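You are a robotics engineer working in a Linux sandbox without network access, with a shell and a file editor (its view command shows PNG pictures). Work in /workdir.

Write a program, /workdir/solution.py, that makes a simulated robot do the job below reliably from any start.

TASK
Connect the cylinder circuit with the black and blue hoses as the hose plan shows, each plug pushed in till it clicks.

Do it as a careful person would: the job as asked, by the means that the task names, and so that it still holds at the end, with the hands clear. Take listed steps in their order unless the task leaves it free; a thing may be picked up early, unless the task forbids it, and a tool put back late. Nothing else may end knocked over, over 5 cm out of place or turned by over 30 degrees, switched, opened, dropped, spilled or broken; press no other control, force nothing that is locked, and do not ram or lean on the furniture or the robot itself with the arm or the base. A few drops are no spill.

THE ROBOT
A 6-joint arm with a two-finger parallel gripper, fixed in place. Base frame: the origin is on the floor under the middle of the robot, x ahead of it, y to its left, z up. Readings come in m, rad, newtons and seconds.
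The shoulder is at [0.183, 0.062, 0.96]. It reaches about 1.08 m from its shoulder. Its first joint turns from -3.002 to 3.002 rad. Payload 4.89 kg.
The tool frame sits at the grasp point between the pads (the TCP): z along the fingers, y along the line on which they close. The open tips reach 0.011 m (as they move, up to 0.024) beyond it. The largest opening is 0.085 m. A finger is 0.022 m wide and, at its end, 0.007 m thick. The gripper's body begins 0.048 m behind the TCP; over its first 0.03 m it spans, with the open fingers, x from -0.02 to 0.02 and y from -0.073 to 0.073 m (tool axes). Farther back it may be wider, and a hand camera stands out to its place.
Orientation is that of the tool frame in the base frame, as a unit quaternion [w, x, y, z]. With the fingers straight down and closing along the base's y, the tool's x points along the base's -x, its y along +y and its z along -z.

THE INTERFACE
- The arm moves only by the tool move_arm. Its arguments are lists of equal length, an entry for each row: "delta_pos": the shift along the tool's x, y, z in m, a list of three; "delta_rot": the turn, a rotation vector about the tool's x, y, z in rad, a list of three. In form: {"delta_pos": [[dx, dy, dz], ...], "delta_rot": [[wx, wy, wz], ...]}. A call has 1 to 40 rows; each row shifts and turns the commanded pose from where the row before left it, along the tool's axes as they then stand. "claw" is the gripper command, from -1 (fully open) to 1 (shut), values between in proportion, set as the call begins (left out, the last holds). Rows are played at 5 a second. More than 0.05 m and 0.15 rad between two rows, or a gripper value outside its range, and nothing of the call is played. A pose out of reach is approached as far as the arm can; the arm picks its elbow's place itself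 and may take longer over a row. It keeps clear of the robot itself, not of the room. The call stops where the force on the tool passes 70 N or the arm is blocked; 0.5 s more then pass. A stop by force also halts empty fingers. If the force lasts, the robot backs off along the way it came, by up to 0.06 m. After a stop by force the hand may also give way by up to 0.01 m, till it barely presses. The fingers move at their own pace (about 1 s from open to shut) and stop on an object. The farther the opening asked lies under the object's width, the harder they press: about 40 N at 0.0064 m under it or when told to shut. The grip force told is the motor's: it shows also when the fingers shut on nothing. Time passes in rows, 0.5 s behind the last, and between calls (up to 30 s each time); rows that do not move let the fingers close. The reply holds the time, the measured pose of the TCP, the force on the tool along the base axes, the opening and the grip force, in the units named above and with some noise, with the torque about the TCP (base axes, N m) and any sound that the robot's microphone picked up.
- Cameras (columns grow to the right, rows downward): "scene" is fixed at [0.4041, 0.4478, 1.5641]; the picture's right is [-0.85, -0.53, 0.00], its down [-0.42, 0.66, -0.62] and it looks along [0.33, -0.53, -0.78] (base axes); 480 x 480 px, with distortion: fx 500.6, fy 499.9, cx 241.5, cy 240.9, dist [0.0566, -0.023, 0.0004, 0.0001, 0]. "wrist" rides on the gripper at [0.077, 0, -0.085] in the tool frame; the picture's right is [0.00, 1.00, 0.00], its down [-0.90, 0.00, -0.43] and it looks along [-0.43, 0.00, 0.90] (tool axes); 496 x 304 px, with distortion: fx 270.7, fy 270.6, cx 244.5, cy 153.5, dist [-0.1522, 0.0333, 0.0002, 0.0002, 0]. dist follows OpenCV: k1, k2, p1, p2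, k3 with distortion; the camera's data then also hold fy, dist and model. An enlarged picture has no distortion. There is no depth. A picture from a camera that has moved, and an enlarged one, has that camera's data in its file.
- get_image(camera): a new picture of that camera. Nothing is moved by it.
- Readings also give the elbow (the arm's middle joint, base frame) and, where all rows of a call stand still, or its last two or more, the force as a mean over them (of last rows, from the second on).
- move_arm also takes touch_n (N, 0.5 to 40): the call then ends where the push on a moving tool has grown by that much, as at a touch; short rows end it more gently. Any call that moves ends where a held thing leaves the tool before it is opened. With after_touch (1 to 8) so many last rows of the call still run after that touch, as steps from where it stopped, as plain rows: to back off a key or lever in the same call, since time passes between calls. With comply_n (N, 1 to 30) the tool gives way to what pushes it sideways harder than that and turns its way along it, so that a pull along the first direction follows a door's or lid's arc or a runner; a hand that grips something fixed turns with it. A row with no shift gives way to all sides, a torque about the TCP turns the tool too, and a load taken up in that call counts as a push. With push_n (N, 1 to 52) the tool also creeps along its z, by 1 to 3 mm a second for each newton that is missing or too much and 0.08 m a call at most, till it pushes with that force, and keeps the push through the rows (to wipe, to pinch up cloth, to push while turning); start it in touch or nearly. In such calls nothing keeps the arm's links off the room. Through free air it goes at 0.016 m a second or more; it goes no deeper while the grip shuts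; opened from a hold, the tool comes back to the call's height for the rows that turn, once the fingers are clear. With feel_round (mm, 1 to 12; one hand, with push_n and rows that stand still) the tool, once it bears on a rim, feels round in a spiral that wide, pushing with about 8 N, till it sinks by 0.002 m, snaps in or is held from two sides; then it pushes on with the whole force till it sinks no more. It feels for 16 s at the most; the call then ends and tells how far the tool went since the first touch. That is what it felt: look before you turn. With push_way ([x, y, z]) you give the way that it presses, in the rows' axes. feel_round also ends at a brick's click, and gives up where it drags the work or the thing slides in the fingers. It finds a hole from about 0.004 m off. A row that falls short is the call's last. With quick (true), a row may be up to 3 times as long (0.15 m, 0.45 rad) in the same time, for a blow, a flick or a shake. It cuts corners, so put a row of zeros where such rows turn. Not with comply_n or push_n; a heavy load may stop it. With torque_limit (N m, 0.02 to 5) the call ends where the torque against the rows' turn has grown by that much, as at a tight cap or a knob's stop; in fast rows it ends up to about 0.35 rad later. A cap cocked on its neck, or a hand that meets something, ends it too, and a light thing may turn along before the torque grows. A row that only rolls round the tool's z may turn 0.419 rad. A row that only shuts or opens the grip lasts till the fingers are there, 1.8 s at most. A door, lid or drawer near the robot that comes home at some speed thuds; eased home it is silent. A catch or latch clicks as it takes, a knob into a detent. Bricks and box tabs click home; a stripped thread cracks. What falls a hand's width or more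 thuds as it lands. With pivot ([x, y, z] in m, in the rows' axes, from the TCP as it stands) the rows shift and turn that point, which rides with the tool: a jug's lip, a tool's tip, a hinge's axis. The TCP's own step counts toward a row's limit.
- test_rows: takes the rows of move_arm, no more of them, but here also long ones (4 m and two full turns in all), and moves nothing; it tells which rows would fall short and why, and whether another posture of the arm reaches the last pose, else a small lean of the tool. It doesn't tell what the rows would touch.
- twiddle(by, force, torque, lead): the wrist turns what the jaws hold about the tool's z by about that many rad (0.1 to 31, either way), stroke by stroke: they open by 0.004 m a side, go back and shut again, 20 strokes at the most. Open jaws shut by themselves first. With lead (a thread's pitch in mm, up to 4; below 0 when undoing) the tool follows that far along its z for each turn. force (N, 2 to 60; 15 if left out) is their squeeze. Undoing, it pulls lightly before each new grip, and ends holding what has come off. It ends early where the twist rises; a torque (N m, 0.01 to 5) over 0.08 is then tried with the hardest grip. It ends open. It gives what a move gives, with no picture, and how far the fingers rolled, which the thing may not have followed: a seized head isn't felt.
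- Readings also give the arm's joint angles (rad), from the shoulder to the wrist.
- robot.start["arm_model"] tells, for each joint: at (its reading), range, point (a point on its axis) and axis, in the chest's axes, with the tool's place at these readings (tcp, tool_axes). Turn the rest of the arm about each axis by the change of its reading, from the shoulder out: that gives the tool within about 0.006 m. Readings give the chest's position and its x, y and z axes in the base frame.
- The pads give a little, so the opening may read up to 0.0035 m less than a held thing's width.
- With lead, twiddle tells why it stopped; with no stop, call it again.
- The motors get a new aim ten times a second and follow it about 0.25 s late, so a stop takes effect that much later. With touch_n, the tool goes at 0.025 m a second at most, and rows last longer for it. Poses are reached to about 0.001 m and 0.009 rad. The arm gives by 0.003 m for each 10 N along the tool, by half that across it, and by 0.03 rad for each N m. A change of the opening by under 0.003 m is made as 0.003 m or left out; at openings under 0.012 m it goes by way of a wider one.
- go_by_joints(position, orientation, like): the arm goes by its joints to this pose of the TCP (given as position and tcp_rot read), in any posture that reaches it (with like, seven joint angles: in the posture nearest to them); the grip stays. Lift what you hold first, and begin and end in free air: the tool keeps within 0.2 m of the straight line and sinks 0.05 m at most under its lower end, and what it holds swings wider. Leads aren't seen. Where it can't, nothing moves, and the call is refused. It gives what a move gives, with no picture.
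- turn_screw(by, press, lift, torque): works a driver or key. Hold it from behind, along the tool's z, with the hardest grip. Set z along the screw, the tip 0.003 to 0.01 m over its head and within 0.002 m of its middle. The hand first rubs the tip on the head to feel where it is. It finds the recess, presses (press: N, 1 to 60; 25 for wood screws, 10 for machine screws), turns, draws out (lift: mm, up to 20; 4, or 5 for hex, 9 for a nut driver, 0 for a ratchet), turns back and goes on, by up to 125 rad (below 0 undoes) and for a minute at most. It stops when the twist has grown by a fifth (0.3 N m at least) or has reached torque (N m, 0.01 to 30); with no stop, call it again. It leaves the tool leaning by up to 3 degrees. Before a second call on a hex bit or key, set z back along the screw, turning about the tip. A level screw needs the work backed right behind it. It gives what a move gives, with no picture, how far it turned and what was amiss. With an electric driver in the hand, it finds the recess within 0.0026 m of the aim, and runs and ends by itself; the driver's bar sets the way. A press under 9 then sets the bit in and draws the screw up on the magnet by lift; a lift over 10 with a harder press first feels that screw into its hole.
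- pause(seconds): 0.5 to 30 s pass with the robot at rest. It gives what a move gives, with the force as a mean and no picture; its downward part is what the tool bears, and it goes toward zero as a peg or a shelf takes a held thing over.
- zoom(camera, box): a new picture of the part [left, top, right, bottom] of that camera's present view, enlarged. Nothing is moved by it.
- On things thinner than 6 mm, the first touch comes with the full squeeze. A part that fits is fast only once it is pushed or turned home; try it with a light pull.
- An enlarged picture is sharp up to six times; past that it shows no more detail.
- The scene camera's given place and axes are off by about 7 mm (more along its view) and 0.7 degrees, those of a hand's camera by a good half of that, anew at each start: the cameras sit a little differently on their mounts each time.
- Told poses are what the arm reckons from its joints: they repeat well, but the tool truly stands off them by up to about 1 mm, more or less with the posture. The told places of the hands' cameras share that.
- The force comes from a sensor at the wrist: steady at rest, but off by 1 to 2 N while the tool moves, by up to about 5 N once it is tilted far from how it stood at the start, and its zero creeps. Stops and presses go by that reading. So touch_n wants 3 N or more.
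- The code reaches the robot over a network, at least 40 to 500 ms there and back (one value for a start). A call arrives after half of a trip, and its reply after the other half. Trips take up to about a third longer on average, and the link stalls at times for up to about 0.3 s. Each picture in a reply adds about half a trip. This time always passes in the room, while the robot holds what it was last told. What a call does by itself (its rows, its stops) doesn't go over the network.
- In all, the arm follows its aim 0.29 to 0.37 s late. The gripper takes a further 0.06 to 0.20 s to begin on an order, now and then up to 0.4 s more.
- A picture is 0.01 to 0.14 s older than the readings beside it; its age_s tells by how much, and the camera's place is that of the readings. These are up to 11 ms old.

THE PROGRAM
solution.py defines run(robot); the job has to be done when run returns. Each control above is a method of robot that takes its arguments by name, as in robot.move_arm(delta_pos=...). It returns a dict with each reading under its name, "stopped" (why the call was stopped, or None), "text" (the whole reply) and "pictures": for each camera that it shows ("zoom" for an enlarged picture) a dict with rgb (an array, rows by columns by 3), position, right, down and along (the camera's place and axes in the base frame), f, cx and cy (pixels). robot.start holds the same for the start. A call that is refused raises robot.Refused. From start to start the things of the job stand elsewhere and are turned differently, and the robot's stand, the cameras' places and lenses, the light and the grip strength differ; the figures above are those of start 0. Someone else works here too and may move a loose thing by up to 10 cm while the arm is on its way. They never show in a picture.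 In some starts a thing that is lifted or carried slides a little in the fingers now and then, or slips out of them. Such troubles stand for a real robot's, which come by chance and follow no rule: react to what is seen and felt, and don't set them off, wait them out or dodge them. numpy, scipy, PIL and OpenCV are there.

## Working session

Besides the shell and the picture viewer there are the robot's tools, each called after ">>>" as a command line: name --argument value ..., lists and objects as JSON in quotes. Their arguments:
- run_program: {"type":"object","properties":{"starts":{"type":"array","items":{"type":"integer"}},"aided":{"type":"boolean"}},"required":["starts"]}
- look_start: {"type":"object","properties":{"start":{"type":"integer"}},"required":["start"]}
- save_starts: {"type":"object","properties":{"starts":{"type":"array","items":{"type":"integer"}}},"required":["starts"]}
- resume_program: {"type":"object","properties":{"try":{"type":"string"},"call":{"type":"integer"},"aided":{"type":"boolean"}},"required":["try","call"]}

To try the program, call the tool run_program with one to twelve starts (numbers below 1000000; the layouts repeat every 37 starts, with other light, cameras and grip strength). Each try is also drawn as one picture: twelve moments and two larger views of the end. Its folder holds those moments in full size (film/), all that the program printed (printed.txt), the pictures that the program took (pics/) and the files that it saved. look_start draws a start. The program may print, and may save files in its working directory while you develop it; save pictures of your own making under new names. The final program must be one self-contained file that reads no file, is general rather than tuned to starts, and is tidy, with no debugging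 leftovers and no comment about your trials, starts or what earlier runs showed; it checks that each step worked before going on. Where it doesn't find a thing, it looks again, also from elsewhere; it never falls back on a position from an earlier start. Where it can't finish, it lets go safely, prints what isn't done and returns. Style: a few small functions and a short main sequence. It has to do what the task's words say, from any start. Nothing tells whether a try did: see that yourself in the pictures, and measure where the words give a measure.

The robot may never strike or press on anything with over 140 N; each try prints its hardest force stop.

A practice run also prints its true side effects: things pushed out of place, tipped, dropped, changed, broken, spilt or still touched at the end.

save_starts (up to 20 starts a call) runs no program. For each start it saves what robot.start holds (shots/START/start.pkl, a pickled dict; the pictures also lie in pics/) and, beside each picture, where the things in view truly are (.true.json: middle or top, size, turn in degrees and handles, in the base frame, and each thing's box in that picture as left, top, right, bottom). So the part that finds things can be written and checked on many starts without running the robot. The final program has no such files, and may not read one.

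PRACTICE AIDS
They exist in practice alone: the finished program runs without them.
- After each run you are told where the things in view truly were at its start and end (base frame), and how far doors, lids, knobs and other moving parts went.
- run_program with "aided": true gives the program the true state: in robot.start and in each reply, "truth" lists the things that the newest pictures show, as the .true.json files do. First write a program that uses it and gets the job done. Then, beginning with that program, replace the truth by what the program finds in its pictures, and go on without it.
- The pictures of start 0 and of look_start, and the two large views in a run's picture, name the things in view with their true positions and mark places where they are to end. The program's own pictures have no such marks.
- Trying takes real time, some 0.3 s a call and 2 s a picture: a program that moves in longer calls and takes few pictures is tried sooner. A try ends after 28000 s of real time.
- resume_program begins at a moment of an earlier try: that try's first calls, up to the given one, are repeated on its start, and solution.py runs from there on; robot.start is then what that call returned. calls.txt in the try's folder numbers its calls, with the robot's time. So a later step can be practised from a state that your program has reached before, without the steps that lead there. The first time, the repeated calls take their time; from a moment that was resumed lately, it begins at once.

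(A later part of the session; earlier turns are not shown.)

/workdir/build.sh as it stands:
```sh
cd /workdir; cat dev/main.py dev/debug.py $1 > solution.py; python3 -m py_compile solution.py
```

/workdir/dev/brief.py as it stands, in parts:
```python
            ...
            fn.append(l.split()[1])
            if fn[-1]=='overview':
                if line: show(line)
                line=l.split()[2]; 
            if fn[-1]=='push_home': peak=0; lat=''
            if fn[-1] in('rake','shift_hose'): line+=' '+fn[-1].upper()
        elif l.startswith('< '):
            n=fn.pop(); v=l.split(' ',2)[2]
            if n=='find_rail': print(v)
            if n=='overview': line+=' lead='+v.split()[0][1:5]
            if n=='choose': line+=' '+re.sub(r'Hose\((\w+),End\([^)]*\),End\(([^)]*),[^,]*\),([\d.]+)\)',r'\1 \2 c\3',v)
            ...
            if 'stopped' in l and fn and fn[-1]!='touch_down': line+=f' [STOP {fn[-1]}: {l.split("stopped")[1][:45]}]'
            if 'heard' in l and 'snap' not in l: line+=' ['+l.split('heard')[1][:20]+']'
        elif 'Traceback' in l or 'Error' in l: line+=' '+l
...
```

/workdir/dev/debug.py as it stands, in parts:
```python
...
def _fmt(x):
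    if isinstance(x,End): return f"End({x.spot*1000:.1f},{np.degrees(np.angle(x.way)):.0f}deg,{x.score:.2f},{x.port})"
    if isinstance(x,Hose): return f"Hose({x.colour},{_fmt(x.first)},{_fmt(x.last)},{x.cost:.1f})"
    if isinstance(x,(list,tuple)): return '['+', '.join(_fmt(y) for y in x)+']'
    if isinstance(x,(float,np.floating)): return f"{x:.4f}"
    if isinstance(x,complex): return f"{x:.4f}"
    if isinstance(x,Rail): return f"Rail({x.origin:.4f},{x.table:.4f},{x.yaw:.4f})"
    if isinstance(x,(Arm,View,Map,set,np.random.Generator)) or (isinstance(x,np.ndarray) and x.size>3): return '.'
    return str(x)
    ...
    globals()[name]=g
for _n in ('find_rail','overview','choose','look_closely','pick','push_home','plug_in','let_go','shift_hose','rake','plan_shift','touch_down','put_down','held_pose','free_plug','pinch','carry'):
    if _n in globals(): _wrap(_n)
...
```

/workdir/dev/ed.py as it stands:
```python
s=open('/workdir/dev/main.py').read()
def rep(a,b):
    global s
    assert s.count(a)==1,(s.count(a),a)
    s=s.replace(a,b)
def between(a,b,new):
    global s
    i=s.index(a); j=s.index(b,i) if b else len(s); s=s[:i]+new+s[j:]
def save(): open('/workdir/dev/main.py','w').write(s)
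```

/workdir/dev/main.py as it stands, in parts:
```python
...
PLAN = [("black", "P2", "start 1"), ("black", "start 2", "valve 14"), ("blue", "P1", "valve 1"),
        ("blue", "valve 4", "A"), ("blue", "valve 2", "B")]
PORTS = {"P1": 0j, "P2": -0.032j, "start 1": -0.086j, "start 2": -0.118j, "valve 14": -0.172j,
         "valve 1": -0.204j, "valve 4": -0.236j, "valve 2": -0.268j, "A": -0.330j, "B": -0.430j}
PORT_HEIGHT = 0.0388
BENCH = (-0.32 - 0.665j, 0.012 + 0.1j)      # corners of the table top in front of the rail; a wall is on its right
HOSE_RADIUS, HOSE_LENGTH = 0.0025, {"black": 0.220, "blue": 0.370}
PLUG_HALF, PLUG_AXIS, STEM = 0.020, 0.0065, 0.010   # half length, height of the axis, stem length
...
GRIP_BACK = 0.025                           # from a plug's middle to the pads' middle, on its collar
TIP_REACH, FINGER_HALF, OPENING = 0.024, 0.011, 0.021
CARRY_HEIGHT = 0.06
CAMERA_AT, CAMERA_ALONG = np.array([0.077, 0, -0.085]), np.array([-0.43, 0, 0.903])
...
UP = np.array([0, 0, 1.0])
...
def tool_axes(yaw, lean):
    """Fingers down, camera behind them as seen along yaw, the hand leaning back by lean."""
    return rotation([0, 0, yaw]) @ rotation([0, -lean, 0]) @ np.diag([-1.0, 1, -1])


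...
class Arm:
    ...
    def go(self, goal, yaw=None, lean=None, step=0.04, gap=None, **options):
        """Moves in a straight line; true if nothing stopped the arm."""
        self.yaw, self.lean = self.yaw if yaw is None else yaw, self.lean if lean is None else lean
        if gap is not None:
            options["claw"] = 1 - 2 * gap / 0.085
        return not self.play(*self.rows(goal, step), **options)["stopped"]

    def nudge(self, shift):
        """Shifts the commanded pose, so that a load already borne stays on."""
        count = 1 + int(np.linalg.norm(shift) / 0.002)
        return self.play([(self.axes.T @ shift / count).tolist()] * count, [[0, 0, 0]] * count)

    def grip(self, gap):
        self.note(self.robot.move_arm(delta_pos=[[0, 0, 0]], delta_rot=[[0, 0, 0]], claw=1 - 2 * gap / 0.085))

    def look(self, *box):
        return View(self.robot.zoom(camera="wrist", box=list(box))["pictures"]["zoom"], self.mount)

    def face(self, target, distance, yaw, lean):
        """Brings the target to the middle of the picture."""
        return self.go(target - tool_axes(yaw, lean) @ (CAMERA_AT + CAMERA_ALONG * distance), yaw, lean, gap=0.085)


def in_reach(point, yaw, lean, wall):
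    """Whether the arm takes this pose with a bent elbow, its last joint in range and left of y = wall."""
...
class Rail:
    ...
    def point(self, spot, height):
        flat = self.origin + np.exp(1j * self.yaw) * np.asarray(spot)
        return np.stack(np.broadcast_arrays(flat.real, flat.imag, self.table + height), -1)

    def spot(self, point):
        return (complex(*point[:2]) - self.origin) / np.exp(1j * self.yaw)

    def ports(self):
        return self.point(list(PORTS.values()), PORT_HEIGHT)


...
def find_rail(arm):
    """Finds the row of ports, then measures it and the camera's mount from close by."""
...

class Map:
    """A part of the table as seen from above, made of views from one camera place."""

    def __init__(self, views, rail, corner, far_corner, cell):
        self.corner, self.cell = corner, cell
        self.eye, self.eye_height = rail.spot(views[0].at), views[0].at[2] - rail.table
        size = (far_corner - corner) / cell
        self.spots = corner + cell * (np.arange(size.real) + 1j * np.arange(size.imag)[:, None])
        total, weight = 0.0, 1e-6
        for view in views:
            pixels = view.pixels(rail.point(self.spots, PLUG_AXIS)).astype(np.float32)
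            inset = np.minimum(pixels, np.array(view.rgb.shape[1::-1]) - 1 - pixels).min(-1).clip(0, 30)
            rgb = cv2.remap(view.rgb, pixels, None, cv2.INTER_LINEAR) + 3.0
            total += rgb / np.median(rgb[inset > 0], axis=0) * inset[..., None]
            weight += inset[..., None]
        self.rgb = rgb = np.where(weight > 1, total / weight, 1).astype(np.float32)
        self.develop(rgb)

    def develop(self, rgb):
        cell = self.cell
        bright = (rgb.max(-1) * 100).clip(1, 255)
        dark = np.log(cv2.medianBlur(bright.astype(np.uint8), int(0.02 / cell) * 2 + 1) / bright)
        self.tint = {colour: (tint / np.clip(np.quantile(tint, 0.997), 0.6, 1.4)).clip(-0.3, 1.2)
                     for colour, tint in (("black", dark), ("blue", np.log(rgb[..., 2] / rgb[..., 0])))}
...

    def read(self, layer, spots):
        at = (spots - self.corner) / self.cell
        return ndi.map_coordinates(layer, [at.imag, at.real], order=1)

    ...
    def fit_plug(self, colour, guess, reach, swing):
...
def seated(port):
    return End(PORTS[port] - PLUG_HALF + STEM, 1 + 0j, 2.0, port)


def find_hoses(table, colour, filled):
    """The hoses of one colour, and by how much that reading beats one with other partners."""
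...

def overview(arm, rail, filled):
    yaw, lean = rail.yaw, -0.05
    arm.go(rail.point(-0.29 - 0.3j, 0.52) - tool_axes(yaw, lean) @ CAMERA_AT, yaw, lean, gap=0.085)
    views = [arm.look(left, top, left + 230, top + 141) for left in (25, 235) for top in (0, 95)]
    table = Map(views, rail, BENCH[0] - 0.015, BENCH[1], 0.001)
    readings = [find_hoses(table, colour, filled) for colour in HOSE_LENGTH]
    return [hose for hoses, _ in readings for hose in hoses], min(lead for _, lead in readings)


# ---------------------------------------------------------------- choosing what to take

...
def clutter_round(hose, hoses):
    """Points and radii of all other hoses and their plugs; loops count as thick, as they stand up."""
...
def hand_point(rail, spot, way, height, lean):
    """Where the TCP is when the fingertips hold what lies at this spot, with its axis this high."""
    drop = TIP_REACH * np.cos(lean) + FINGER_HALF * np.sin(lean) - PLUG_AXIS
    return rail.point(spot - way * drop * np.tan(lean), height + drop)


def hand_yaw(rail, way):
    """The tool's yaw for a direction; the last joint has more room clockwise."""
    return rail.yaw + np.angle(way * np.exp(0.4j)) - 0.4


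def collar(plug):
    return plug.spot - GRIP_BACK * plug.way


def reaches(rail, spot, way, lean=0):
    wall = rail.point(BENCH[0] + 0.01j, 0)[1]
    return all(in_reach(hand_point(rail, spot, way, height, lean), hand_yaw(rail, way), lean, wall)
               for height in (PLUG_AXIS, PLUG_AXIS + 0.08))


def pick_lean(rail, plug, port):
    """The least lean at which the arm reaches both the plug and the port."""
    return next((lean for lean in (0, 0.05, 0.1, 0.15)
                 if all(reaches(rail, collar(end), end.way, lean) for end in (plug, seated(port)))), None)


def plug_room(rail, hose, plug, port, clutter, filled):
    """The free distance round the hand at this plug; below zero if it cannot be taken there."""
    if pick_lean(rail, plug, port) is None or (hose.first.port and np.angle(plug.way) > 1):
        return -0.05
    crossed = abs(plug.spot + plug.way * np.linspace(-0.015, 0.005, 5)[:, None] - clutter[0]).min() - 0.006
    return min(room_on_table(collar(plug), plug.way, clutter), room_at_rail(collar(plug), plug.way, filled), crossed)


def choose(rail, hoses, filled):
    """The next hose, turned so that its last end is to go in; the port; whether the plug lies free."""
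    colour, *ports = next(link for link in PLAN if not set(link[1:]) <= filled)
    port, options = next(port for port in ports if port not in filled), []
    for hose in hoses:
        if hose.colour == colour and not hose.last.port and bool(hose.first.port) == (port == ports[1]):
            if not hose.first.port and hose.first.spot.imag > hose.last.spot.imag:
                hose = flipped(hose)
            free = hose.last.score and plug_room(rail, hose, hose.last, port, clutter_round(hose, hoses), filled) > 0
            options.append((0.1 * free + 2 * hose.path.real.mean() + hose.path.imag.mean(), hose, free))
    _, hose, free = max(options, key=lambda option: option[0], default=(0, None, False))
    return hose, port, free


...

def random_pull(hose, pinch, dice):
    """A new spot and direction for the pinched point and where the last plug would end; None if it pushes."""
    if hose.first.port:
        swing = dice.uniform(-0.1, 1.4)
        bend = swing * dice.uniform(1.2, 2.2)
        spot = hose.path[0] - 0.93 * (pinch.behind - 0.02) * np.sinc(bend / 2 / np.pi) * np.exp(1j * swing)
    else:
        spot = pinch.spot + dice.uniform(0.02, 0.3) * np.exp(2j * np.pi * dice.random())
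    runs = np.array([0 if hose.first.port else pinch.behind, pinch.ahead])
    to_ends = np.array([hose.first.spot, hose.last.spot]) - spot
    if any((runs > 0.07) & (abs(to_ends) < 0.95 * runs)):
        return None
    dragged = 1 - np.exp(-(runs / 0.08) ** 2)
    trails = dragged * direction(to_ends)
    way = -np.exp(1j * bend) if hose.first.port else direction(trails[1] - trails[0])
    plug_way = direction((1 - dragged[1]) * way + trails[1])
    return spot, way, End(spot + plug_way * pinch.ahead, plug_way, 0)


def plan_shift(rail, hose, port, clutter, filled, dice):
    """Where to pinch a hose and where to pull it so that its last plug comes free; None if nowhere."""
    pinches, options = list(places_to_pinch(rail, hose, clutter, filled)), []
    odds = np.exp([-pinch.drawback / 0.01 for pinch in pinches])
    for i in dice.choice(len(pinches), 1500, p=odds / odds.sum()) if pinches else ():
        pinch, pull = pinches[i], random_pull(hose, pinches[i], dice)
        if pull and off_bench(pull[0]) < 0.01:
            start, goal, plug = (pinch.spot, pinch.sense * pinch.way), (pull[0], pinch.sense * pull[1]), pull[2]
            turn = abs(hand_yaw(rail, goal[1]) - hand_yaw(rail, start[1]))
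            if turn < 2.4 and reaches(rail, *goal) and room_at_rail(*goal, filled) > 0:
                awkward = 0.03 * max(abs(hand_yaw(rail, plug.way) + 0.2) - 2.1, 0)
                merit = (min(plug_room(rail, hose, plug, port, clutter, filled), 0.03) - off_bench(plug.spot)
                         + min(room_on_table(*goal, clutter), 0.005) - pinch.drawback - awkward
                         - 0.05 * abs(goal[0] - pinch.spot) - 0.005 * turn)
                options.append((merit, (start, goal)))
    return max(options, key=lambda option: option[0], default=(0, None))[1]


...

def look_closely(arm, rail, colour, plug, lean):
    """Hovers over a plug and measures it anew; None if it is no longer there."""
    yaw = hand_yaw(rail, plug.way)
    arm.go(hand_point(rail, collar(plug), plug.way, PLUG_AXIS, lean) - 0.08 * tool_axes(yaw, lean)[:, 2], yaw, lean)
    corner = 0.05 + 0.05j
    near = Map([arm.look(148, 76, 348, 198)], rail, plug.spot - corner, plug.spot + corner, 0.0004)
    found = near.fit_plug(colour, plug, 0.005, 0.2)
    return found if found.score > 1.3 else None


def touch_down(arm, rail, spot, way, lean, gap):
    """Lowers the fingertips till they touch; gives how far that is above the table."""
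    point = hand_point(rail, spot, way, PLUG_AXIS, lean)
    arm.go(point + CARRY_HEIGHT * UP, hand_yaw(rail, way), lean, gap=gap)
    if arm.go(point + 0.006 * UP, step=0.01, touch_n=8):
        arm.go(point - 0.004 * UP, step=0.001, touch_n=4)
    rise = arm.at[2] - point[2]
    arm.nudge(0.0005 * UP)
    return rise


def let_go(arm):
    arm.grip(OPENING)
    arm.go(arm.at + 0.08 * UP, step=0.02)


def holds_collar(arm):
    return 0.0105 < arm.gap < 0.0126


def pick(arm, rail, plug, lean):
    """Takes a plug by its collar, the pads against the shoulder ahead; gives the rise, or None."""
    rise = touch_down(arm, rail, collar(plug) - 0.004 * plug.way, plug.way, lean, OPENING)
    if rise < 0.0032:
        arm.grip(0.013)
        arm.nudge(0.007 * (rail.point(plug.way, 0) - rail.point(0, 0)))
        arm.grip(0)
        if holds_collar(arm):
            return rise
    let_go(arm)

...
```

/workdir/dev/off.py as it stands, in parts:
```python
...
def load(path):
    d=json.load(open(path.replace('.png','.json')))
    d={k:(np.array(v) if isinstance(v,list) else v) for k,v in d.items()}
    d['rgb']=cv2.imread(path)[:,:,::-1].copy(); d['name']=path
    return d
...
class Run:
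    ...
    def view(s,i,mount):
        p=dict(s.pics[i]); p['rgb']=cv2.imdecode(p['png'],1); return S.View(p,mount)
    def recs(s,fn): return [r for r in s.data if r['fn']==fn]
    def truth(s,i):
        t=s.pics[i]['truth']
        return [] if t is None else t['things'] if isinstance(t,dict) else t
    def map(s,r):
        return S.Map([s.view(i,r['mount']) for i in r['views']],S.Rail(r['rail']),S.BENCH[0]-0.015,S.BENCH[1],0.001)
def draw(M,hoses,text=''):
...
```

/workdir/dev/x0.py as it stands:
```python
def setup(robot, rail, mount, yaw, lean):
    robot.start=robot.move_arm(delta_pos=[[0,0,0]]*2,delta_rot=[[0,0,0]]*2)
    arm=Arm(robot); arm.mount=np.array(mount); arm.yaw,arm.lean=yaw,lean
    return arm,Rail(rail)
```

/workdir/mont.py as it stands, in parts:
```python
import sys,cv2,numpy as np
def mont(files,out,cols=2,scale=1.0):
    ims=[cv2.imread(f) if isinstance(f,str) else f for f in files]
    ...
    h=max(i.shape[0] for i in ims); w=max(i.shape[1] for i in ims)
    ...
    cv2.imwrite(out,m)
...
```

View /workdir/pics/a.png

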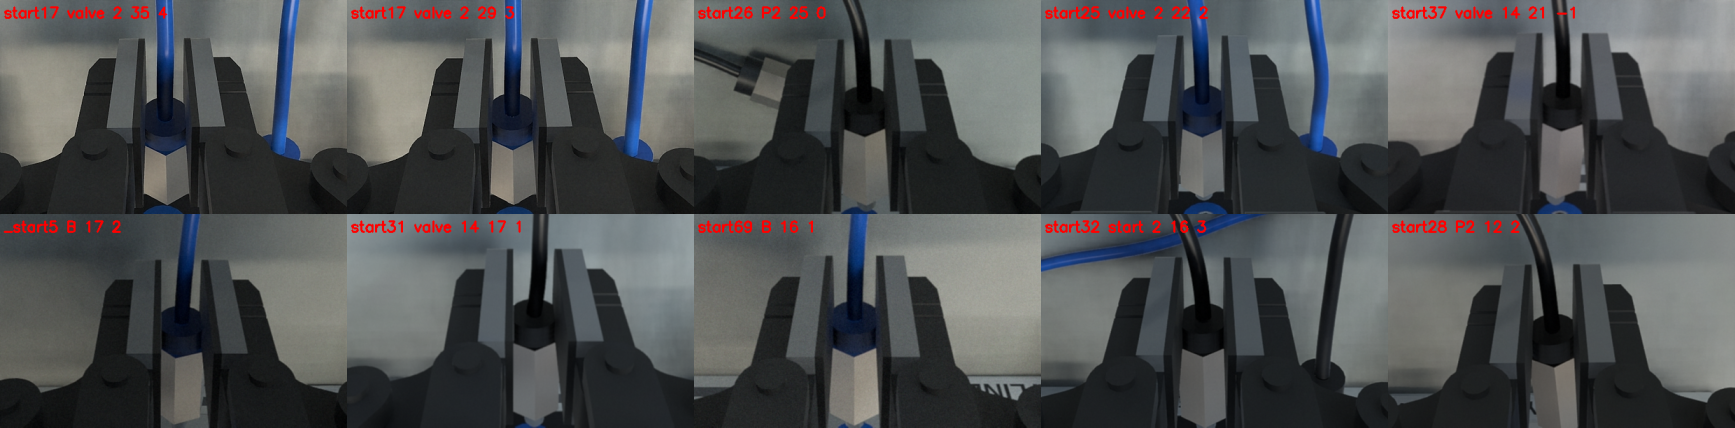

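```bash
cd /workdir/dev; cat > t15.py <<'E'
from data import *
import re
for d in sorted(glob.glob('/workdir/runs/'+sys.argv[1])):
    R=Run(d); hist={}
    for rec in R.recs('overview'):
        rail=S.Rail(rec['rail'])
        for t in [t for i in rec['views'] for t in R.truth(i) if t['name'].endswith('plug')]:
            z=rail.spot(np.array(t['centre']))
            for p in rec['filled']:
                if abs(z-S.seated(p).spot)<0.007 and t['centre'][2]>0.77: hist.setdefault(p,{})[rec['call']]=t['centre'][0]
    x0=round(rail.origin.real/0.05-0.38)*0.05+0.019
    print(d[-11:],' | '.join(p+' '+''.join(str(int(round((x0-0.01-v)*1000))) for v in h.values()) for p,h in hist.items()))
E
python3 t15.py '01[456]_*'; awk '/> push_home/{n++} n==3' ../runs/016_start25/log.txt | head -16 | cut -c1-110
```

```text
/014_start0 P2 0000000000 | start 1 000000000 | start 2 1112233
/014_start9 P2 0000000000 | start 1 000000000 | start 2 00000000 | valve 14 0000000 | P1 000000 | valve 1 00000 | valve 4 1111 | A 000 | valve 2 00 | B 1
/015_start0 P2 0000000000 | start 1 000000000
015_start28 P2 000000000000 | start 1 0000000000 | start 2 000000000 | valve 14 11111111 | P1 0000000 | valve 1 111111 | valve 4 1111 | A 000 | valve 2 00 | B 1
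015_start32 P2 111111111111 | start 1 00000000000 | start 2 1111111111 | valve 14 111111111
/015_start5 P2 00000000000000000 | start 1 000000000000000 | start 2 0000000000000 | valve 14 111111111 | P1 1111111 | valve 1 111111 | valve 4 00000 | A 111 | valve 2 00 | B 1
016_start17 P2 00000000000111111111111 | start 1 0000000000000000 | start 2 000000000000000 | valve 14 1111111111111 | P1 11111111111 | valve 1 000000000 | valve 4 0022222 | A 000000 | valve 2 11 | B 0
016_start25 P2 000000000000 | start 1 00000000000 | start 2 000000000 | valve 14 00000000 | P1 0000000 | valve 1 000000 | valve 4 00000 | A 0000 | valve 2 11 | B 0
016_start26 P2 0000111111111111 | start 1 0000000000000 | start 2 0000000000 | valve 14 000000000 | P1 00000000 | valve 1 0000000 | valve 4 00000 | A 000 | valve 2 00 | B 0
016_start31 P2 0000000000000000 | start 1 11111111111111 | start 2 000000000000 | valve 14 1111111111 | P1 111111111 | valve 1 00000000 | valve 4 000000 | A 11111 | valve 2 00 | B 0
016_start37 P2 000000000000000 | start 1 00000000000000 | start 2 00000000000 | valve 14 000000000 | P1 00000000 | valve 1 1111111 | valve 4 00000 | A 111 | valve 2 00 | B 0
016_start69 P2 00000000000000 | start 1 0000000000000 | start 2 000000000000 | valve 14 00000000000 | P1 0000000 | valve 1 000000 | valve 4 00000 | A 000 | valve 2 00 | B 1
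> push_home @108 . Rail(0.9197+0.0087j,0.7393,-0.0040) start 2 0.0010
    #109 t=183.8 p=[0.8722, -0.1087, 0.7965] F=[-0.06, -0.09, -0.36] gap=0.012 g=38.1 
    #110 t=185.0 p=[0.8744, -0.1086, 0.7964] F=[-0.23, -0.07, -0.38] gap=0.012 g=39.3 
    #111 t=186.3 p=[0.8749, -0.1083, 0.7963] F=[-1.42, -0.27, -0.63] gap=0.012 g=38.4 
    #112 t=187.6 p=[0.8762, -0.1085, 0.7964] F=[-4.33, 0.85, -0.64] gap=0.012 g=38.7 
    #113 t=188.8 p=[0.8766, -0.1085, 0.7964] F=[-5.97, 0.49, -1.57] gap=0.012 g=39.1 
    #114 t=190.1 p=[0.8773, -0.1084, 0.7965] F=[-8.76, 0.0, 0.15] gap=0.012 g=38.6 
    #115 t=191.4 p=[0.8788, -0.1086, 0.7967] F=[-11.27, 1.18, -0.93] gap=0.012 g=38.8 
    #116 t=192.6 p=[0.8792, -0.1086, 0.7964] F=[-14.63, 1.43, 1.12] gap=0.012 g=39.4 
    #117 t=193.9 p=[0.8797, -0.1085, 0.7964] F=[-16.92, 0.9, 1.02] gap=0.012 g=39.4 
    #118 t=195.2 p=[0.8804, -0.1084, 0.7954] F=[-18.93, 0.39, 1.66] gap=0.012 g=38.7 
    #119 t=196.4 p=[0.8845, -0.1086, 0.7955] F=[-12.13, 0.86, -1.5] gap=0.012 g=38.4 heard: snap
    #120 t=197.9 p=[0.8842, -0.1084, 0.796] F=[-0.45, 0.18, -3.4] gap=0.012 g=39.4 
< push_home True
> let_go @120 .
    #121 t=198.9 p=[0.8845, -0.1085, 0.7967] F=[-0.48, 0.14, -1.51] gap=0.0212 g=0.0 
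```

```bash
cd /workdir/dev; tail -3 ../runs/016_start17/calls.txt; python3 - <<'E'
from off import *
r=Run('../runs/016_start17').recs('overview')[-1]
open('x2.py','w').write(open('x0.py').read()+f'''
def resume(robot):
    arm,rail=setup(robot,{[float(x) for x in r['rail']]},{r['mount'].tolist()},{r['rail'][3]},-0.05)
    for lean in (0,-0.2):
        for s in (-0.06j,-0.22j,-0.38j):
            arm.face(rail.point(s-0.025,PORT_HEIGHT),0.2,rail.yaw,lean)
            arm.look(124,100,372,205)
''')
E
cat x2.py; cd ..; sh build.sh dev/x2.py
```

```text
546 1046.6 s zoom
547 1046.8 s zoom
548 1047.0 s zoom

def setup(robot, rail, mount, yaw, lean):
    robot.start=robot.move_arm(delta_pos=[[0,0,0]]*2,delta_rot=[[0,0,0]]*2)
    arm=Arm(robot); arm.mount=np.array(mount); arm.yaw,arm.lean=yaw,lean
    return arm,Rail(rail)

def resume(robot):
    arm,rail=setup(robot,[0.9184219151441779, 0.1605706810208043, 0.7773361233289215, 0.002359282604584936],[0.0010063463185579471, 0.00926085511051555, 0.008301898443850132, 0.00033314486306654944, 0.0007778604373294676, -0.0064338858677863535],0.002359282604584936,-0.05)
    for lean in (0,-0.2):
        for s in (-0.06j,-0.22j,-0.38j):
            arm.face(rail.point(s-0.025,PORT_HEIGHT),0.2,rail.yaw,lean)
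            arm.look(124,100,372,205)
```

>>> resume_program --try "016_start17" --call 544 --aided true

```text
start 17: the program ran to its end; ended at 1062 s after 13 calls; force stops 0; side effects: none; picture: runs/017_start17/film.png
truly, at the start (base frame, m): black hose middle [0.84, 0.067, 0.743]; black hose plug middle [0.796, 0.189, 0.746], turned -163.0 degrees; black hose plug middle [0.883, -0.055, 0.746], turned 177.0 degrees; black hose middle [0.83, -0.057, 0.744]; black hose plug middle [0.809, 0.071, 0.746], turned -174.0 degrees; black hose plug middle [0.854, -0.185, 0.747], turned -79.0 degrees; blue hose middle [0.841, -0.143, 0.743]; blue hose plug middle [0.879, 0.059, 0.747], turned -102.0 degrees; blue hose plug middle [0.804, -0.344, 0.746], turned 169.0 degrees; blue hose middle [0.72, -0.126, 0.743]; blue hose plug middle [0.715, 0.079, 0.746], turned -176.0 degrees; blue hose plug middle [0.724, -0.33, 0.746], turned -176.0 degrees; blue hose middle [0.706, -0.02, 0.743]; blue hose plug middle [0.709, 0.185, 0.746], turned 174.0 degrees; blue hose plug middle [0.694, -0.224, 0.746], turned 168.0 degrees
truly, at the end (base frame, m): black hose middle [0.845, 0.078, 0.764]; black hose plug middle [0.908, 0.127, 0.778], turned 29.0 degrees; black hose plug middle [0.909, 0.073, 0.778], turned 119.0 degrees; black hose middle [0.836, 0.01, 0.773]; black hose plug middle [0.909, 0.042, 0.778], turned -90.0 degrees; black hose plug middle [0.908, -0.012, 0.779], turned -91.0 degrees; blue hose middle [0.807, -0.18, 0.759]; blue hose plug middle [0.908, -0.108, 0.779], turned 159.0 degrees; blue hose plug middle [0.909, -0.27, 0.778], turned -90.0 degrees; blue hose middle [0.801, -0.116, 0.759]; blue hose plug middle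 [0.907, -0.076, 0.778], turned -172.0 degrees; blue hose plug middle [0.909, -0.17, 0.778], turned 90.0 degrees; blue hose middle [0.811, 0.06, 0.759]; blue hose plug middle [0.908, 0.159, 0.778], turned -98.0 degrees; blue hose plug middle [0.909, -0.044, 0.778], turned -79.0 degrees; hose plan middle [1.169, -0.159, 0.873], turned -92.0 degrees
```

```bash
cd /workdir/dev; python3 - <<'E'
from off import *
R=Run('../runs/017_start17'); print(open('../runs/017_start17/log.txt').read()[:900])
mont([cv2.imdecode(p['png'],1)[:,:,::-1] for p in R.pics],'../pics/a.png',3,1)
E
```

```text
    #1 t=1047.3 p=[0.7006, -0.1416, 1.1698] F=[0.53, -0.03, -0.72] gap=0.0851 g=0.1 hardest press of base, trunk or arm so far: 76 N | stops so far: 2
    #2 t=1050.7 p=[0.885, 0.1003, 0.8724] F=[0.65, 0.59, -0.01] gap=0.0851 g=0.1 hardest press of base, trunk or arm so far: 76 N | stops so far: 2
    #4 t=1052.8 p=[0.8849, -0.0602, 0.8731] F=[0.74, 0.09, -0.3] gap=0.0851 g=0.0 hardest press of base, trunk or arm so far: 76 N | stops so far: 2
    #6 t=1054.9 p=[0.8857, -0.219, 0.8725] F=[0.45, 0.23, 0.24] gap=0.0851 g=0.1 hardest press of base, trunk or arm so far: 76 N | stops so far: 2
    #8 t=1058.1 p=[0.9028, 0.1008, 0.8729] F=[-0.1, 0.32, 0.69] gap=0.0851 g=0.1 hardest press of base, trunk or arm so far: 76 N | stops so far: 2
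    #10 t=1060.4 p=[0.9048, -0.0598, 0.8729] F=[0.38, 0.43, 0.73] gap=0.0851 g=0.0 hardest press of base, trunk or arm so far: 76 N | stops so far: 2
    #1
```

View /workdir/pics/a.png

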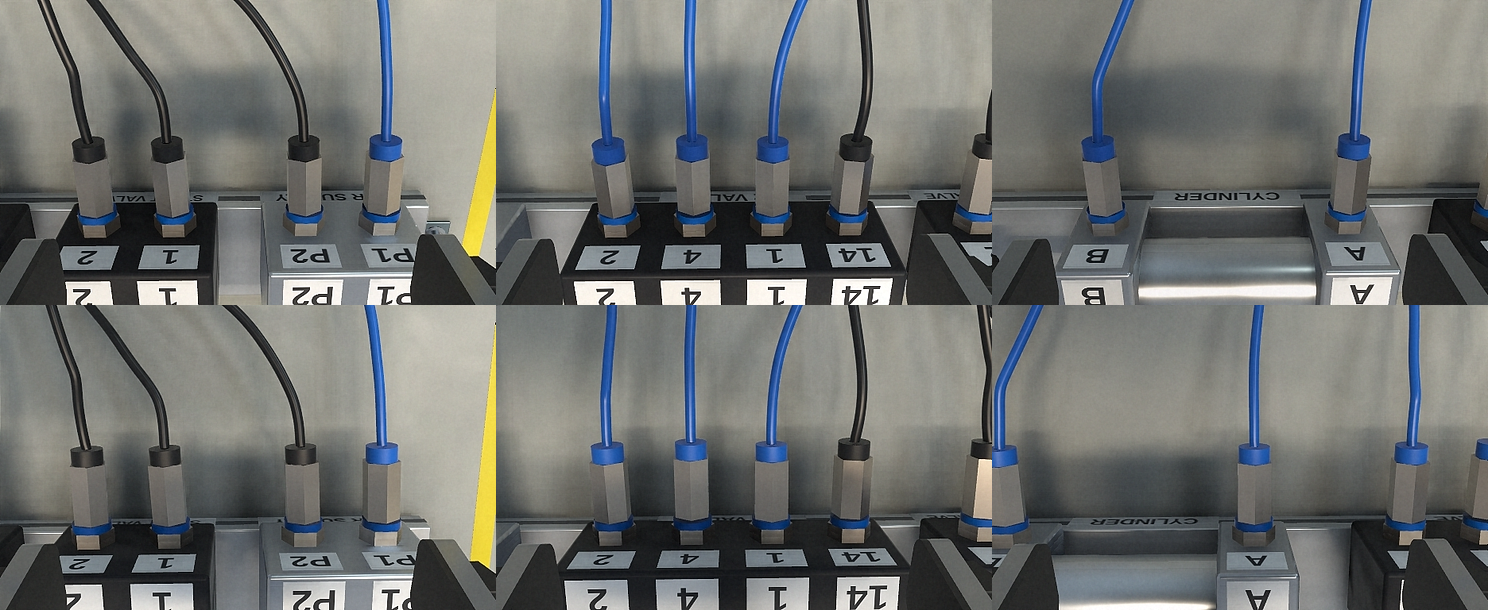

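```bash
cd /workdir/dev; cat > t16.py <<'E'
from off import *
R=Run('../runs/017_start17'); r=Run('../runs/016_start17').recs('overview')[-1]; rail=S.Rail(r['rail'])
col={p:l[0] for l in S.PLAN for p in l[1:]}
up=S.Rail(np.array(r['rail'])+[0,0,S.PORT_HEIGHT-S.PLUG_AXIS+0.004,0])
ims=[]
for base in (0,3):
  for i,s in enumerate((-0.06j,-0.22j,-0.38j)):
    M=S.Map([R.view(base+i,r['mount'])],up,s-0.055-0.08j,s+0.012+0.08j,0.0004)
    ims.append(draw(M,[]))
    for p,z in S.PORTS.items():
        if abs(z-s)<0.065:
            u=np.arange(-0.040,0.008,0.0002); v=1j*np.array([-4.5,-3.5,3.5,4.5])/1000
            own=M.read(M.tint[col[p]],z+u[:,None]+v).mean(1); ring=M.read(M.tint['blue'],z+u[:,None]+v).mean(1)
            from scipy import ndimage as ndi
            a=ndi.gaussian_filter1d(own,12)[:110]; b=ndi.gaussian_filter1d(ring,6)[160:]
            g=ndi.gaussian_filter1d(own,3,order=1)[:120]
            print(base,p.ljust(9),'collar',round(u[a.argmax()]*1000,1),round(a.max(),2),'rear',round(u[g.argmax()]*1000,1),'front',round(u[g.argmin()]*1000,1),'ring',round(u[160+b.argmax()]*1000,1),round(b.max(),2),'d',round((u[160+b.argmax()]-u[a.argmax()])*1000,1),round((u[160+b.argmax()]-u[g.argmin()])*1000,1))
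mont(ims,'../pics/a.png',3,1.2)
E
python3 t16.py
```

```text
0 P1        collar -27.8 0.58 rear -29.4 front -23.0 ring 3.6 1.07 d 31.4 26.6
0 P2        collar -28.4 0.46 rear -32.2 front -23.0 ring 3.6 1.06 d 32.0 26.6
0 start 1   collar -27.8 0.67 rear -33.2 front -23.2 ring 3.6 1.1 d 31.4 26.8
0 start 2   collar -27.8 0.62 rear -33.8 front -23.2 ring 3.6 1.06 d 31.4 26.8
0 valve 14  collar -28.2 0.77 rear -34.2 front -23.2 ring 3.0 1.06 d 31.2 26.2
0 valve 1   collar -27.8 0.93 rear -33.6 front -23.4 ring 3.2 1.07 d 31.0 26.6
0 valve 4   collar -28.8 0.87 rear -34.6 front -24.2 ring 2.8 1.12 d 31.6 27.0
0 valve 2   collar -27.4 0.93 rear -33.6 front -23.0 ring 3.0 1.07 d 30.4 26.0
0 A         collar -28.0 0.92 rear -34.0 front -23.8 ring 2.8 1.03 d 30.8 26.6
0 B         collar -28.6 0.86 rear -33.0 front -23.8 ring 2.8 1.01 d 31.4 26.6
3 P1        collar -27.2 0.61 rear -29.4 front -23.6 ring 3.0 0.98 d 30.2 26.6
3 P2        collar -27.8 0.44 rear -29.6 front -23.6 ring 3.0 0.99 d 30.8 26.6
3 start 1   collar -27.2 0.55 rear -31.4 front -23.4 ring 3.0 1.04 d 30.2 26.4
3 start 2   collar -27.2 0.51 rear -31.6 front -23.4 ring 3.0 1.02 d 30.2 26.4
3 valve 14  collar -27.8 0.71 rear -32.4 front -23.8 ring 2.4 1.01 d 30.2 26.2
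3 valve 1   collar -27.0 0.89 rear -29.8 front -23.8 ring 2.6 1.01 d 29.6 26.4
3 valve 4   collar -28.2 0.88 rear -30.8 front -24.8 ring 2.6 1.03 d 30.8 27.4
3 valve 2   collar -27.0 0.89 rear -29.6 front -23.6 ring 2.6 1.0 d 29.6 26.2
3 A         collar -27.4 0.83 rear -30.2 front -24.2 ring 2.4 0.95 d 29.8 26.6
3 B         collar -39.6 0.45 rear -30.2 front -24.0 ring 2.2 0.71 d 41.8 26.2
```

View /workdir/pics/a.png

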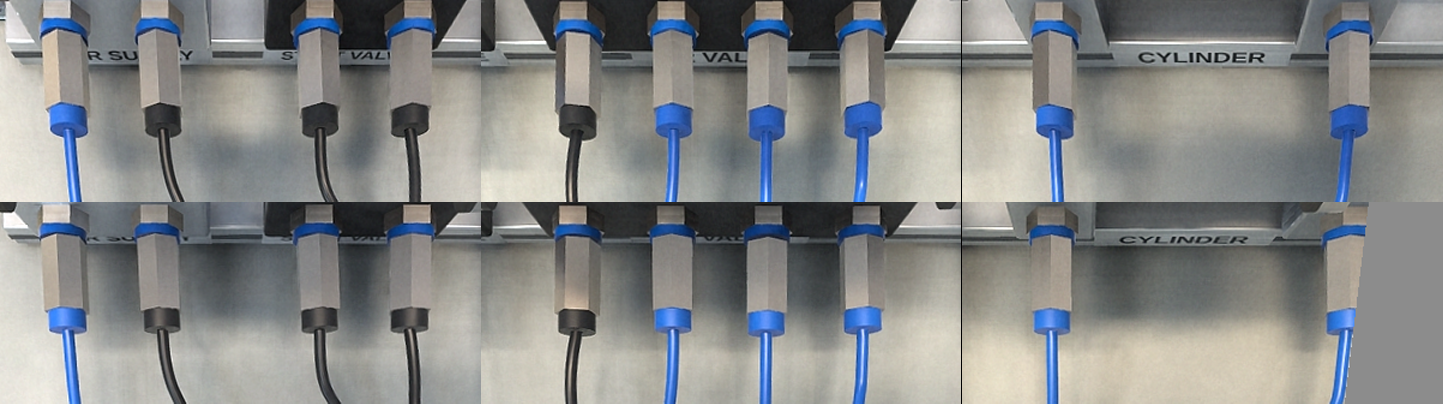

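```bash
cd /workdir/dev; cat > e4.py <<'E'
from ed import *
# Map: a level, no develop step
between('class Map:','    def read','''class Map:
    """A part of the bench as seen from above, made of views from one camera place."""

    def __init__(self, views, rail, corner, far_corner, cell, level=PLUG_AXIS):
        self.corner, self.cell = corner, cell
        self.eye, self.eye_height = rail.spot(views[0].at), views[0].at[2] - rail.table
        size = (far_corner - corner) / cell
        self.spots = corner + cell * (np.arange(size.real) + 1j * np.arange(size.imag)[:, None])
        rgb = mosaic(views, rail.point(self.spots, level))
        bright = (rgb.max(-1) * 100).clip(1, 255)
        dark = np.log(cv2.medianBlur(bright.astype(np.uint8), int(0.02 / cell) * 2 + 1) / bright)
        self.tint = {colour: (tint / np.clip(np.quantile(tint, 0.997), 0.6, 1.4)).clip(-0.3, 1.2)
                     for colour, tint in (("black", dark), ("blue", np.log(rgb[..., 2] / rgb[..., 0])))}
        self.edges = (ndi.gaussian_gradient_magnitude(dark, 0.0007 / cell) * 0.02 / cell).clip(0, 1)

''')
rep('class Map:','''def mosaic(views, points):
    """The colours at a grid of points, as shares of the colour that prevails."""
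    total, weight = 0.0, 1e-6
    for view in views:
        pixels = view.pixels(points).astype(np.float32)
        inset = np.minimum(pixels, np.array(view.rgb.shape[1::-1]) - 1 - pixels).min(-1).clip(0, 30)
        if inset.any():
            rgb = cv2.remap(view.rgb, pixels, None, cv2.INTER_LINEAR) + 3.0
            total += rgb / np.median(rgb[inset > 0], axis=0) * inset[..., None]
            weight += inset[..., None]
    return np.where(weight > 1, total / weight, 1).astype(np.float32)


class Map:''')
rep('total, weight = 0.0, 1e-6','total, weight = np.zeros(points.shape), 1e-6')
between('def overview','# ---------------------------------------------------------------- choosing','''def overview(arm, rail, filled, tries):
    """All hoses and how sure their pairing is; each further try looks from another place."""
    yaw, lean = rail.yaw, -0.05
    eye = rail.point(-0.29 - 0.3j + 0.04j * np.sin(2.4 * tries), 0.52 + 0.015 * (tries % 3))
    arm.go(eye - tool_axes(yaw, lean) @ CAMERA_AT, yaw, lean, gap=WIDE_OPEN)
    views = [arm.look(left, top, left + 230, top + 141) for left in (25, 235) for top in (0, 95)]
    table = Map(views, rail, BENCH[0] - 0.015, BENCH[1], 0.001)
    readings = [find_hoses(table, colour, filled) for colour in HOSE_LENGTH]
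    return [hose for hoses, _ in readings for hose in hoses], min(lead for _, lead in readings)


def plug_play(row, colour, port):
    """How far a port's plug stands out of its seat, from its collar to the port's ring; None if it has none."""
    depths = np.arange(-0.042, 0.008, 0.0002)
    strip = PORTS[port] + depths[:, None] + np.array([-0.0045j, -0.0035j, 0.0035j, 0.0045j])
    own, blue = (row.read(row.tint[tint], strip).mean(1) for tint in (colour, "blue"))
    front = depths[np.argmin(ndi.gaussian_filter1d(own, 3, order=1) + (abs(depths + 0.026) > 0.007))]
    ring = depths[np.argmax(ndi.gaussian_filter1d(blue, 6) - 2 * (depths < -0.002))]
    if own[abs(depths - front + 0.0035) < 0.002].mean() > 0.25:
        return ring - front - SEATED_SPAN


def measure_plugs(arm, rail):
    """The play of each plug that is in a port."""
    plays = {}
    for middle in (-0.06j, -0.22j, -0.38j):
        arm.face(rail.point(middle - 0.025, PORT_HEIGHT), 0.2, rail.yaw, 0.1)
        row = Map([arm.look(124, 100, 372, 205)], rail, middle - 0.07 - 0.08j, middle + 0.012 + 0.08j,
                  0.0004, PORT_HEIGHT + 0.004)
        plays.update({port: plug_play(row, colour, port) for colour, *ports in PLAN for port in ports
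                      if abs(PORTS[port] - middle) < 0.065})
    return {port: play for port, play in plays.items() if play is not None}


''')
rep('TIP_REACH, FINGER_HALF, OPENING = 0.024, 0.011, 0.021','SEATED_SPAN = 0.0265                        # from the collar of a seated plug to the port\'s ring\nTIP_REACH, FINGER_HALF, OPENING, WIDE_OPEN = 0.024, 0.011, 0.021, 0.085')
rep('options["claw"] = 1 - 2 * gap / 0.085','options["claw"] = 1 - 2 * gap / WIDE_OPEN')
rep('claw=1 - 2 * gap / 0.085))','claw=1 - 2 * gap / WIDE_OPEN))')
rep('yaw, lean, gap=0.085)','yaw, lean, gap=WIDE_OPEN)')
rep('''    def ports(self):''','''    def vector(self, shift):
        return self.point(shift, 0) - self.point(0, 0)

    def ports(self):''')
rep('(hose.first.port and np.angle(plug.way) > 1)','side(hose, port) * np.angle(plug.way) > 1')
rep('def plug_room(','''def side(hose, port):
    """1 if the port lies right of the one that holds the hose, -1 if left, 0 for a loose hose."""
    return np.sign((PORTS[hose.first.port] - PORTS[port]).imag) if hose.first.port else 0


def plug_room(''')
rep('''    port, options = next(port for port in ports if port not in filled), []
''','''    port, options = next(port for port in ports if port not in filled), []
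    partner = next((port for port in ports if port in filled), None)
''')
rep('if hose.colour == colour and not hose.last.port and bool(hose.first.port) == (port == ports[1]):','if hose.colour == colour and hose.first.port == partner and not hose.last.port:')
rep('if not hose.first.port and hose.first.spot.imag > hose.last.spot.imag:','if not partner and hose.first.spot.imag > hose.last.spot.imag:')
rep('def random_pull(hose, pinch, dice):','def random_pull(hose, port, pinch, dice):')
rep('swing = dice.uniform(-0.1, 1.4)','swing = side(hose, port) * dice.uniform(-0.1, 1.4)')
rep('random_pull(hose, pinches[i], dice)','random_pull(hose, port, pinches[i], dice)')
between('def look_closely',None,'''def look_closely(arm, rail, colour, plug, lean):
    """Hovers over a plug and measures it anew; None if it is no longer there."""
    yaw, corner = hand_yaw(rail, plug.way), 0.05 + 0.05j
    hover = hand_point(rail, collar(plug), plug.way, PLUG_AXIS, lean) - 0.08 * tool_axes(yaw, lean)[:, 2]
    if arm.go(hover, yaw, lean):
        near = Map([arm.look(148, 76, 348, 198)], rail, plug.spot - corner, plug.spot + corner, 0.0004)
        found = near.fit_plug(colour, plug, 0.005, 0.2)
        if found.score > 1.3:
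            return found


def touch_down(arm, rail, spot, way, lean, gap):
    """Lowers the fingertips till they touch; gives how far that is above the table."""
    point = hand_point(rail, spot, way, PLUG_AXIS, lean)
    if (arm.go(point + CARRY_HEIGHT * UP, hand_yaw(rail, way), lean, gap=gap)
            and arm.go(point + 0.006 * UP, step=0.01, touch_n=8)):
        arm.go(point - 0.004 * UP, step=0.001, touch_n=4)
    rise = arm.at[2] - point[2]
    arm.nudge(0.0005 * UP)
    return rise


def let_go(arm):
    arm.grip(OPENING)
    arm.go(arm.at + 0.08 * UP, step=0.02)


def holds_collar(arm):
    return 0.0105 < arm.gap < 0.0126


def pick(arm, rail, plug, lean):
    """Takes a plug by its collar, the pads against the shoulder ahead; gives the rise, or None."""
    rise = touch_down(arm, rail, collar(plug) - 0.0045 * plug.way, plug.way, lean, OPENING)
    if rise < 0.0032:
        arm.grip(0.013)
        arm.nudge(rail.vector(0.007 * plug.way))
        arm.grip(0)
        if holds_collar(arm):
            return rise
    let_go(arm)


def carry(arm, goal, yaw, height, limit):
    """Lifts what is held to this height and brings it to the goal; true if no pull passed the limit."""
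    return (arm.go(np.r_[arm.at[:2], height], step=0.015, touch_n=limit)
            and arm.go(np.r_[goal[:2], height], yaw, step=0.02, touch_n=limit)
            and arm.go(goal, step=0.01, touch_n=limit))


def lay_down(arm, goal, yaw, height, limit):
    """Lays what is held down at the goal, or where it catches on the way."""
    if arm.gap > 0.001 and not carry(arm, goal, yaw, height, limit):
        arm.go(np.r_[arm.at[:2], goal[2]], *arm.posture, step=0.01, touch_n=limit)


def push(arm, rail, home, limit):
    """Pushes the held plug in step by step, up to the limit in N, and eases off; true if it clicked."""
    rest, inward = arm.force, rail.vector(1)
    for _ in range(18):
        clicked = "snap" in arm.nudge(0.0015 * inward)["text"]
        force, short = (rest - arm.force) @ inward, (home - arm.at) @ inward
        if clicked or force > limit or (force > 10 and short > 0.0085):
            break
    arm.nudge((3 - force) / 3000 * inward)
    return clicked


def plug_in(arm, rail, hose, port):
    """Puts the hose's last plug into the port; true once it has clicked, else it is laid back."""
    lean = pick_lean(rail, hose.last, port)
    plug = look_closely(arm, rail, hose.colour, hose.last, lean)
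    rise = plug and pick(arm, rail, plug, lean)
    if rise is None:
        return False
    origin, yaw, height = arm.at, arm.yaw, arm.at[2] + CARRY_HEIGHT
    home, clicked = hand_point(rail, collar(seated(port)), 1, PORT_HEIGHT + rise, lean), False
    if carry(arm, home - rail.vector(0.02), rail.yaw, height, 6) and holds_collar(arm):
        clicked = arm.go(home - rail.vector(0.012), step=0.005, touch_n=10) and push(arm, rail, home, 32)
        if not clicked:
            arm.go(home - rail.vector(0.02), step=0.003, touch_n=10)
    if not clicked:
        lay_down(arm, origin + 0.003 * UP, yaw, height, 6)
    let_go(arm)
    return clicked


def press_home(arm, rail, port, play):
    """Pushes a plug that has crept out of its seat back in."""
    lean = pick_lean(rail, seated(port), port) or 0
    home = hand_point(rail, collar(seated(port)), 1, PORT_HEIGHT + 0.001, lean)
    start = home - rail.vector(play + 0.002)
    if arm.go(start + 0.08 * UP, rail.yaw, lean, gap=OPENING) and arm.go(start, step=0.005, touch_n=5):
        arm.grip(0)
        if holds_collar(arm):
            push(arm, rail, home, 20)
    let_go(arm)


def shift_hose(arm, rail, start, goal):
    """Pinches a hose and lays that point down at the goal."""
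    if touch_down(arm, rail, *start, 0, OPENING) < 0.015:
        arm.grip(0)
        lay_down(arm, hand_point(rail, *goal, PLUG_AXIS + 0.005, 0), hand_yaw(rail, goal[1]), arm.at[2] + 0.045, 4)
    let_go(arm)


def rake(arm, rail, hose, filled):
    """Draws a hose away from the rail with the shut fingertips."""
    spots = [complex(min(spot.real + 0.016, 0.002), spot.imag) for spot in hose.path if spot.imag < 0.05
             and all(abs(PORTS[port].imag - spot.imag) > 0.05 for port in filled) and reaches(rail, spot, 1, 0.5)]
    if spots:
        spot = min(spots, key=lambda spot: spot.real)
        arm.go(hand_point(rail, spot - 0.05, 1, 0.1, 0.5), rail.yaw, 0.5, gap=0)
        if touch_down(arm, rail, spot, 1, 0.5, 0) < 0.015:
            arm.go(arm.at - rail.vector(min(0.09, spot.real - BENCH[0].real - 0.06)), step=0.005, touch_n=10)
        arm.go(arm.at + 0.1 * UP, step=0.02)


# ---------------------------------------------------------------- the job

def connect(arm, rail, filled, dice):
    """Fills port after port, till all are filled or nothing has gone in for a while."""
    tries = misses = 0
    while len(filled) < len(PORTS) and tries < 8:
        hoses, lead = overview(arm, rail, filled, tries)
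        hose, port, free = choose(rail, hoses, filled)
        tries += 1
        if free and lead > 4 and misses < 2:
            misses += 1
            if plug_in(arm, rail, hose, port):
                filled.add(port)
                tries = misses = 0
        elif hose:
            misses, shift = 0, plan_shift(rail, hose, port, clutter_round(hose, hoses), filled, dice)
            if shift:
                shift_hose(arm, rail, *shift)
            else:
                rake(arm, rail, hose, filled)


def secure(arm, rail):
    """Presses home the plugs that stand out; gives the play that each plug has then."""
    plays = measure_plugs(arm, rail)
    loose = {port: play for port, play in plays.items() if play > 0.0007}
    for port, play in loose.items():
        press_home(arm, rail, port, play)
    return measure_plugs(arm, rail) if loose else plays


def unfinished(plays):
    return [port for port in PORTS if plays.get(port, 1) > 0.0015]


def run(robot):
    arm, dice, plays = Arm(robot), np.random.default_rng(0), {}
    try:
        rail = find_rail(arm)
        for _ in range(4 if rail else 0):
            connect(arm, rail, set(plays), dice)
            plays = secure(arm, rail)
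            if not unfinished(plays):
                break
    except robot.Refused as refusal:
        print("The robot refused a call:", refusal)
        let_go(arm)
    arm.go(arm.at + [-0.15, 0, 0.2], 0, 0)
    if unfinished(plays):
        print("Not done: no plug is seated in", ", ".join(unfinished(plays)))
    else:
        print("All five hoses are connected as the plan shows.")
''')
save()
E
python3 e4.py; python3 - <<'E'
from off import *
import json
P=[]
for x in (0.77,0.92):
  for y in (-0.04,0.01,0.21):
    rail=S.Rail([x,y,0.7788,0]); wall=y-0.655
    print(x,y,[[bool(S.in_reach(rail.point(s-0.025,S.PORT_HEIGHT)-S.tool_axes(0,l)@(S.CAMERA_AT+S.CAMERA_ALONG*0.2),0,l,wall)) for s in(-0.06j,-0.22j,-0.38j)] for l in(0,0.1)],S.pick_lean(rail,S.seated('B'),'B'),[bool(S.reaches(rail,-0.0-s*1j,1,0.5)) for s in (0,0.3,0.45,0.5)])
print(rail.point(-0.025,S.PORT_HEIGHT)-S.tool_axes(0,.1)@(S.CAMERA_AT+S.CAMERA_ALONG*0.2))
for k in range(37):
    T=json.load(open(f'/workdir/shots/{k}/pics/000_scene.true.json')); T=T['things'] if isinstance(T,dict) else T
    P+=[(k,*t['centre'][:2]) for t in T if t['name']=='hose plan']
print(P)
E
```

```text
0.77 -0.04 [[True, True, True], [True, True, True]] 0 [True, True, True, True]
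0.77 0.01 [[True, True, True], [True, True, True]] 0 [True, True, True, True]
0.77 0.21 [[True, True, True], [True, True, True]] 0 [True, True, True, True]
0.92 -0.04 [[True, True, False], [True, True, True]] None [True, True, True, False]
0.92 0.01 [[True, True, False], [True, True, True]] 0.1 [True, True, True, True]
0.92 0.21 [[True, True, True], [True, True, True]] 0 [True, True, True, True]
[0.8765 0.21   0.873 ]
[]
```

```bash
cd /workdir/dev; cat > e5.py <<'E'
from ed import *
rep('(0, 0.05, 0.1, 0.15)','(0, 0.05, 0.1, 0.15, 0.2)')
save()
E
python3 e5.py
python3 - <<'E'
s=open('off.py').read()
s=s.replace("        return S.Map([s.view(i,r['mount']) for i in r['views']],S.Rail(r['rail']),S.BENCH[0]-0.015,S.BENCH[1],0.001)","        return fullmap([s.view(i,r['mount']) for i in r['views']],S.Rail(r['rail']),S.BENCH[0]-0.015,S.BENCH[1],0.001)")
s+='''def fullmap(views,rail,a,b,cell,level=S.PLUG_AXIS):
    M=S.Map(views,rail,a,b,cell,level); M.rgb=S.mosaic(views,rail.point(M.spots,level)); return M
'''
open('off.py','w').write(s)
s=open('debug.py').read()
s=s.replace("'push_home',","'push','measure_plugs','press_home','lay_down',")
s=s.replace("    if isinstance(x,(float,","    if isinstance(x,dict): return '{'+', '.join(f'{k}: {v*1000:.1f}' for k,v in x.items())+'}'\n    if isinstance(x,(float,")
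open('debug.py','w').write(s)
s=open('brief.py').read()
s=s.replace("'push_home'","'push'").replace("if fn[-1] in('rake','shift_hose')","if fn[-1] in('rake','shift_hose','press_home')").replace("            if n=='find_rail': print(v)","            if n=='find_rail': print(v)\n            if n=='measure_plugs': line+=' PLAY '+re.sub(r'[^{,]*: ','',v)")
s=s.replace("            if 'heard' in l","            if 'leant' in l or 'fell' in l or 'left the' in l or 'slip' in l: line+=' [!! '+l.split('g=')[1][:70]+']'\n            if 'heard' in l")
s=s.replace("if fn[-1]=='overview':","if fn[-1] in('overview','measure_plugs'):")
open('brief.py','w').write(s)
open('x3.py','w').write('''
_fr=find_rail
def find_rail(arm):
    rail=_fr(arm); measure_plugs(arm,rail); return rail
''')
E
cd ..; sh build.sh dev/x3.py; python3 -m pyflakes dev/main.py 2>/dev/null
```

```text
(no output)
```

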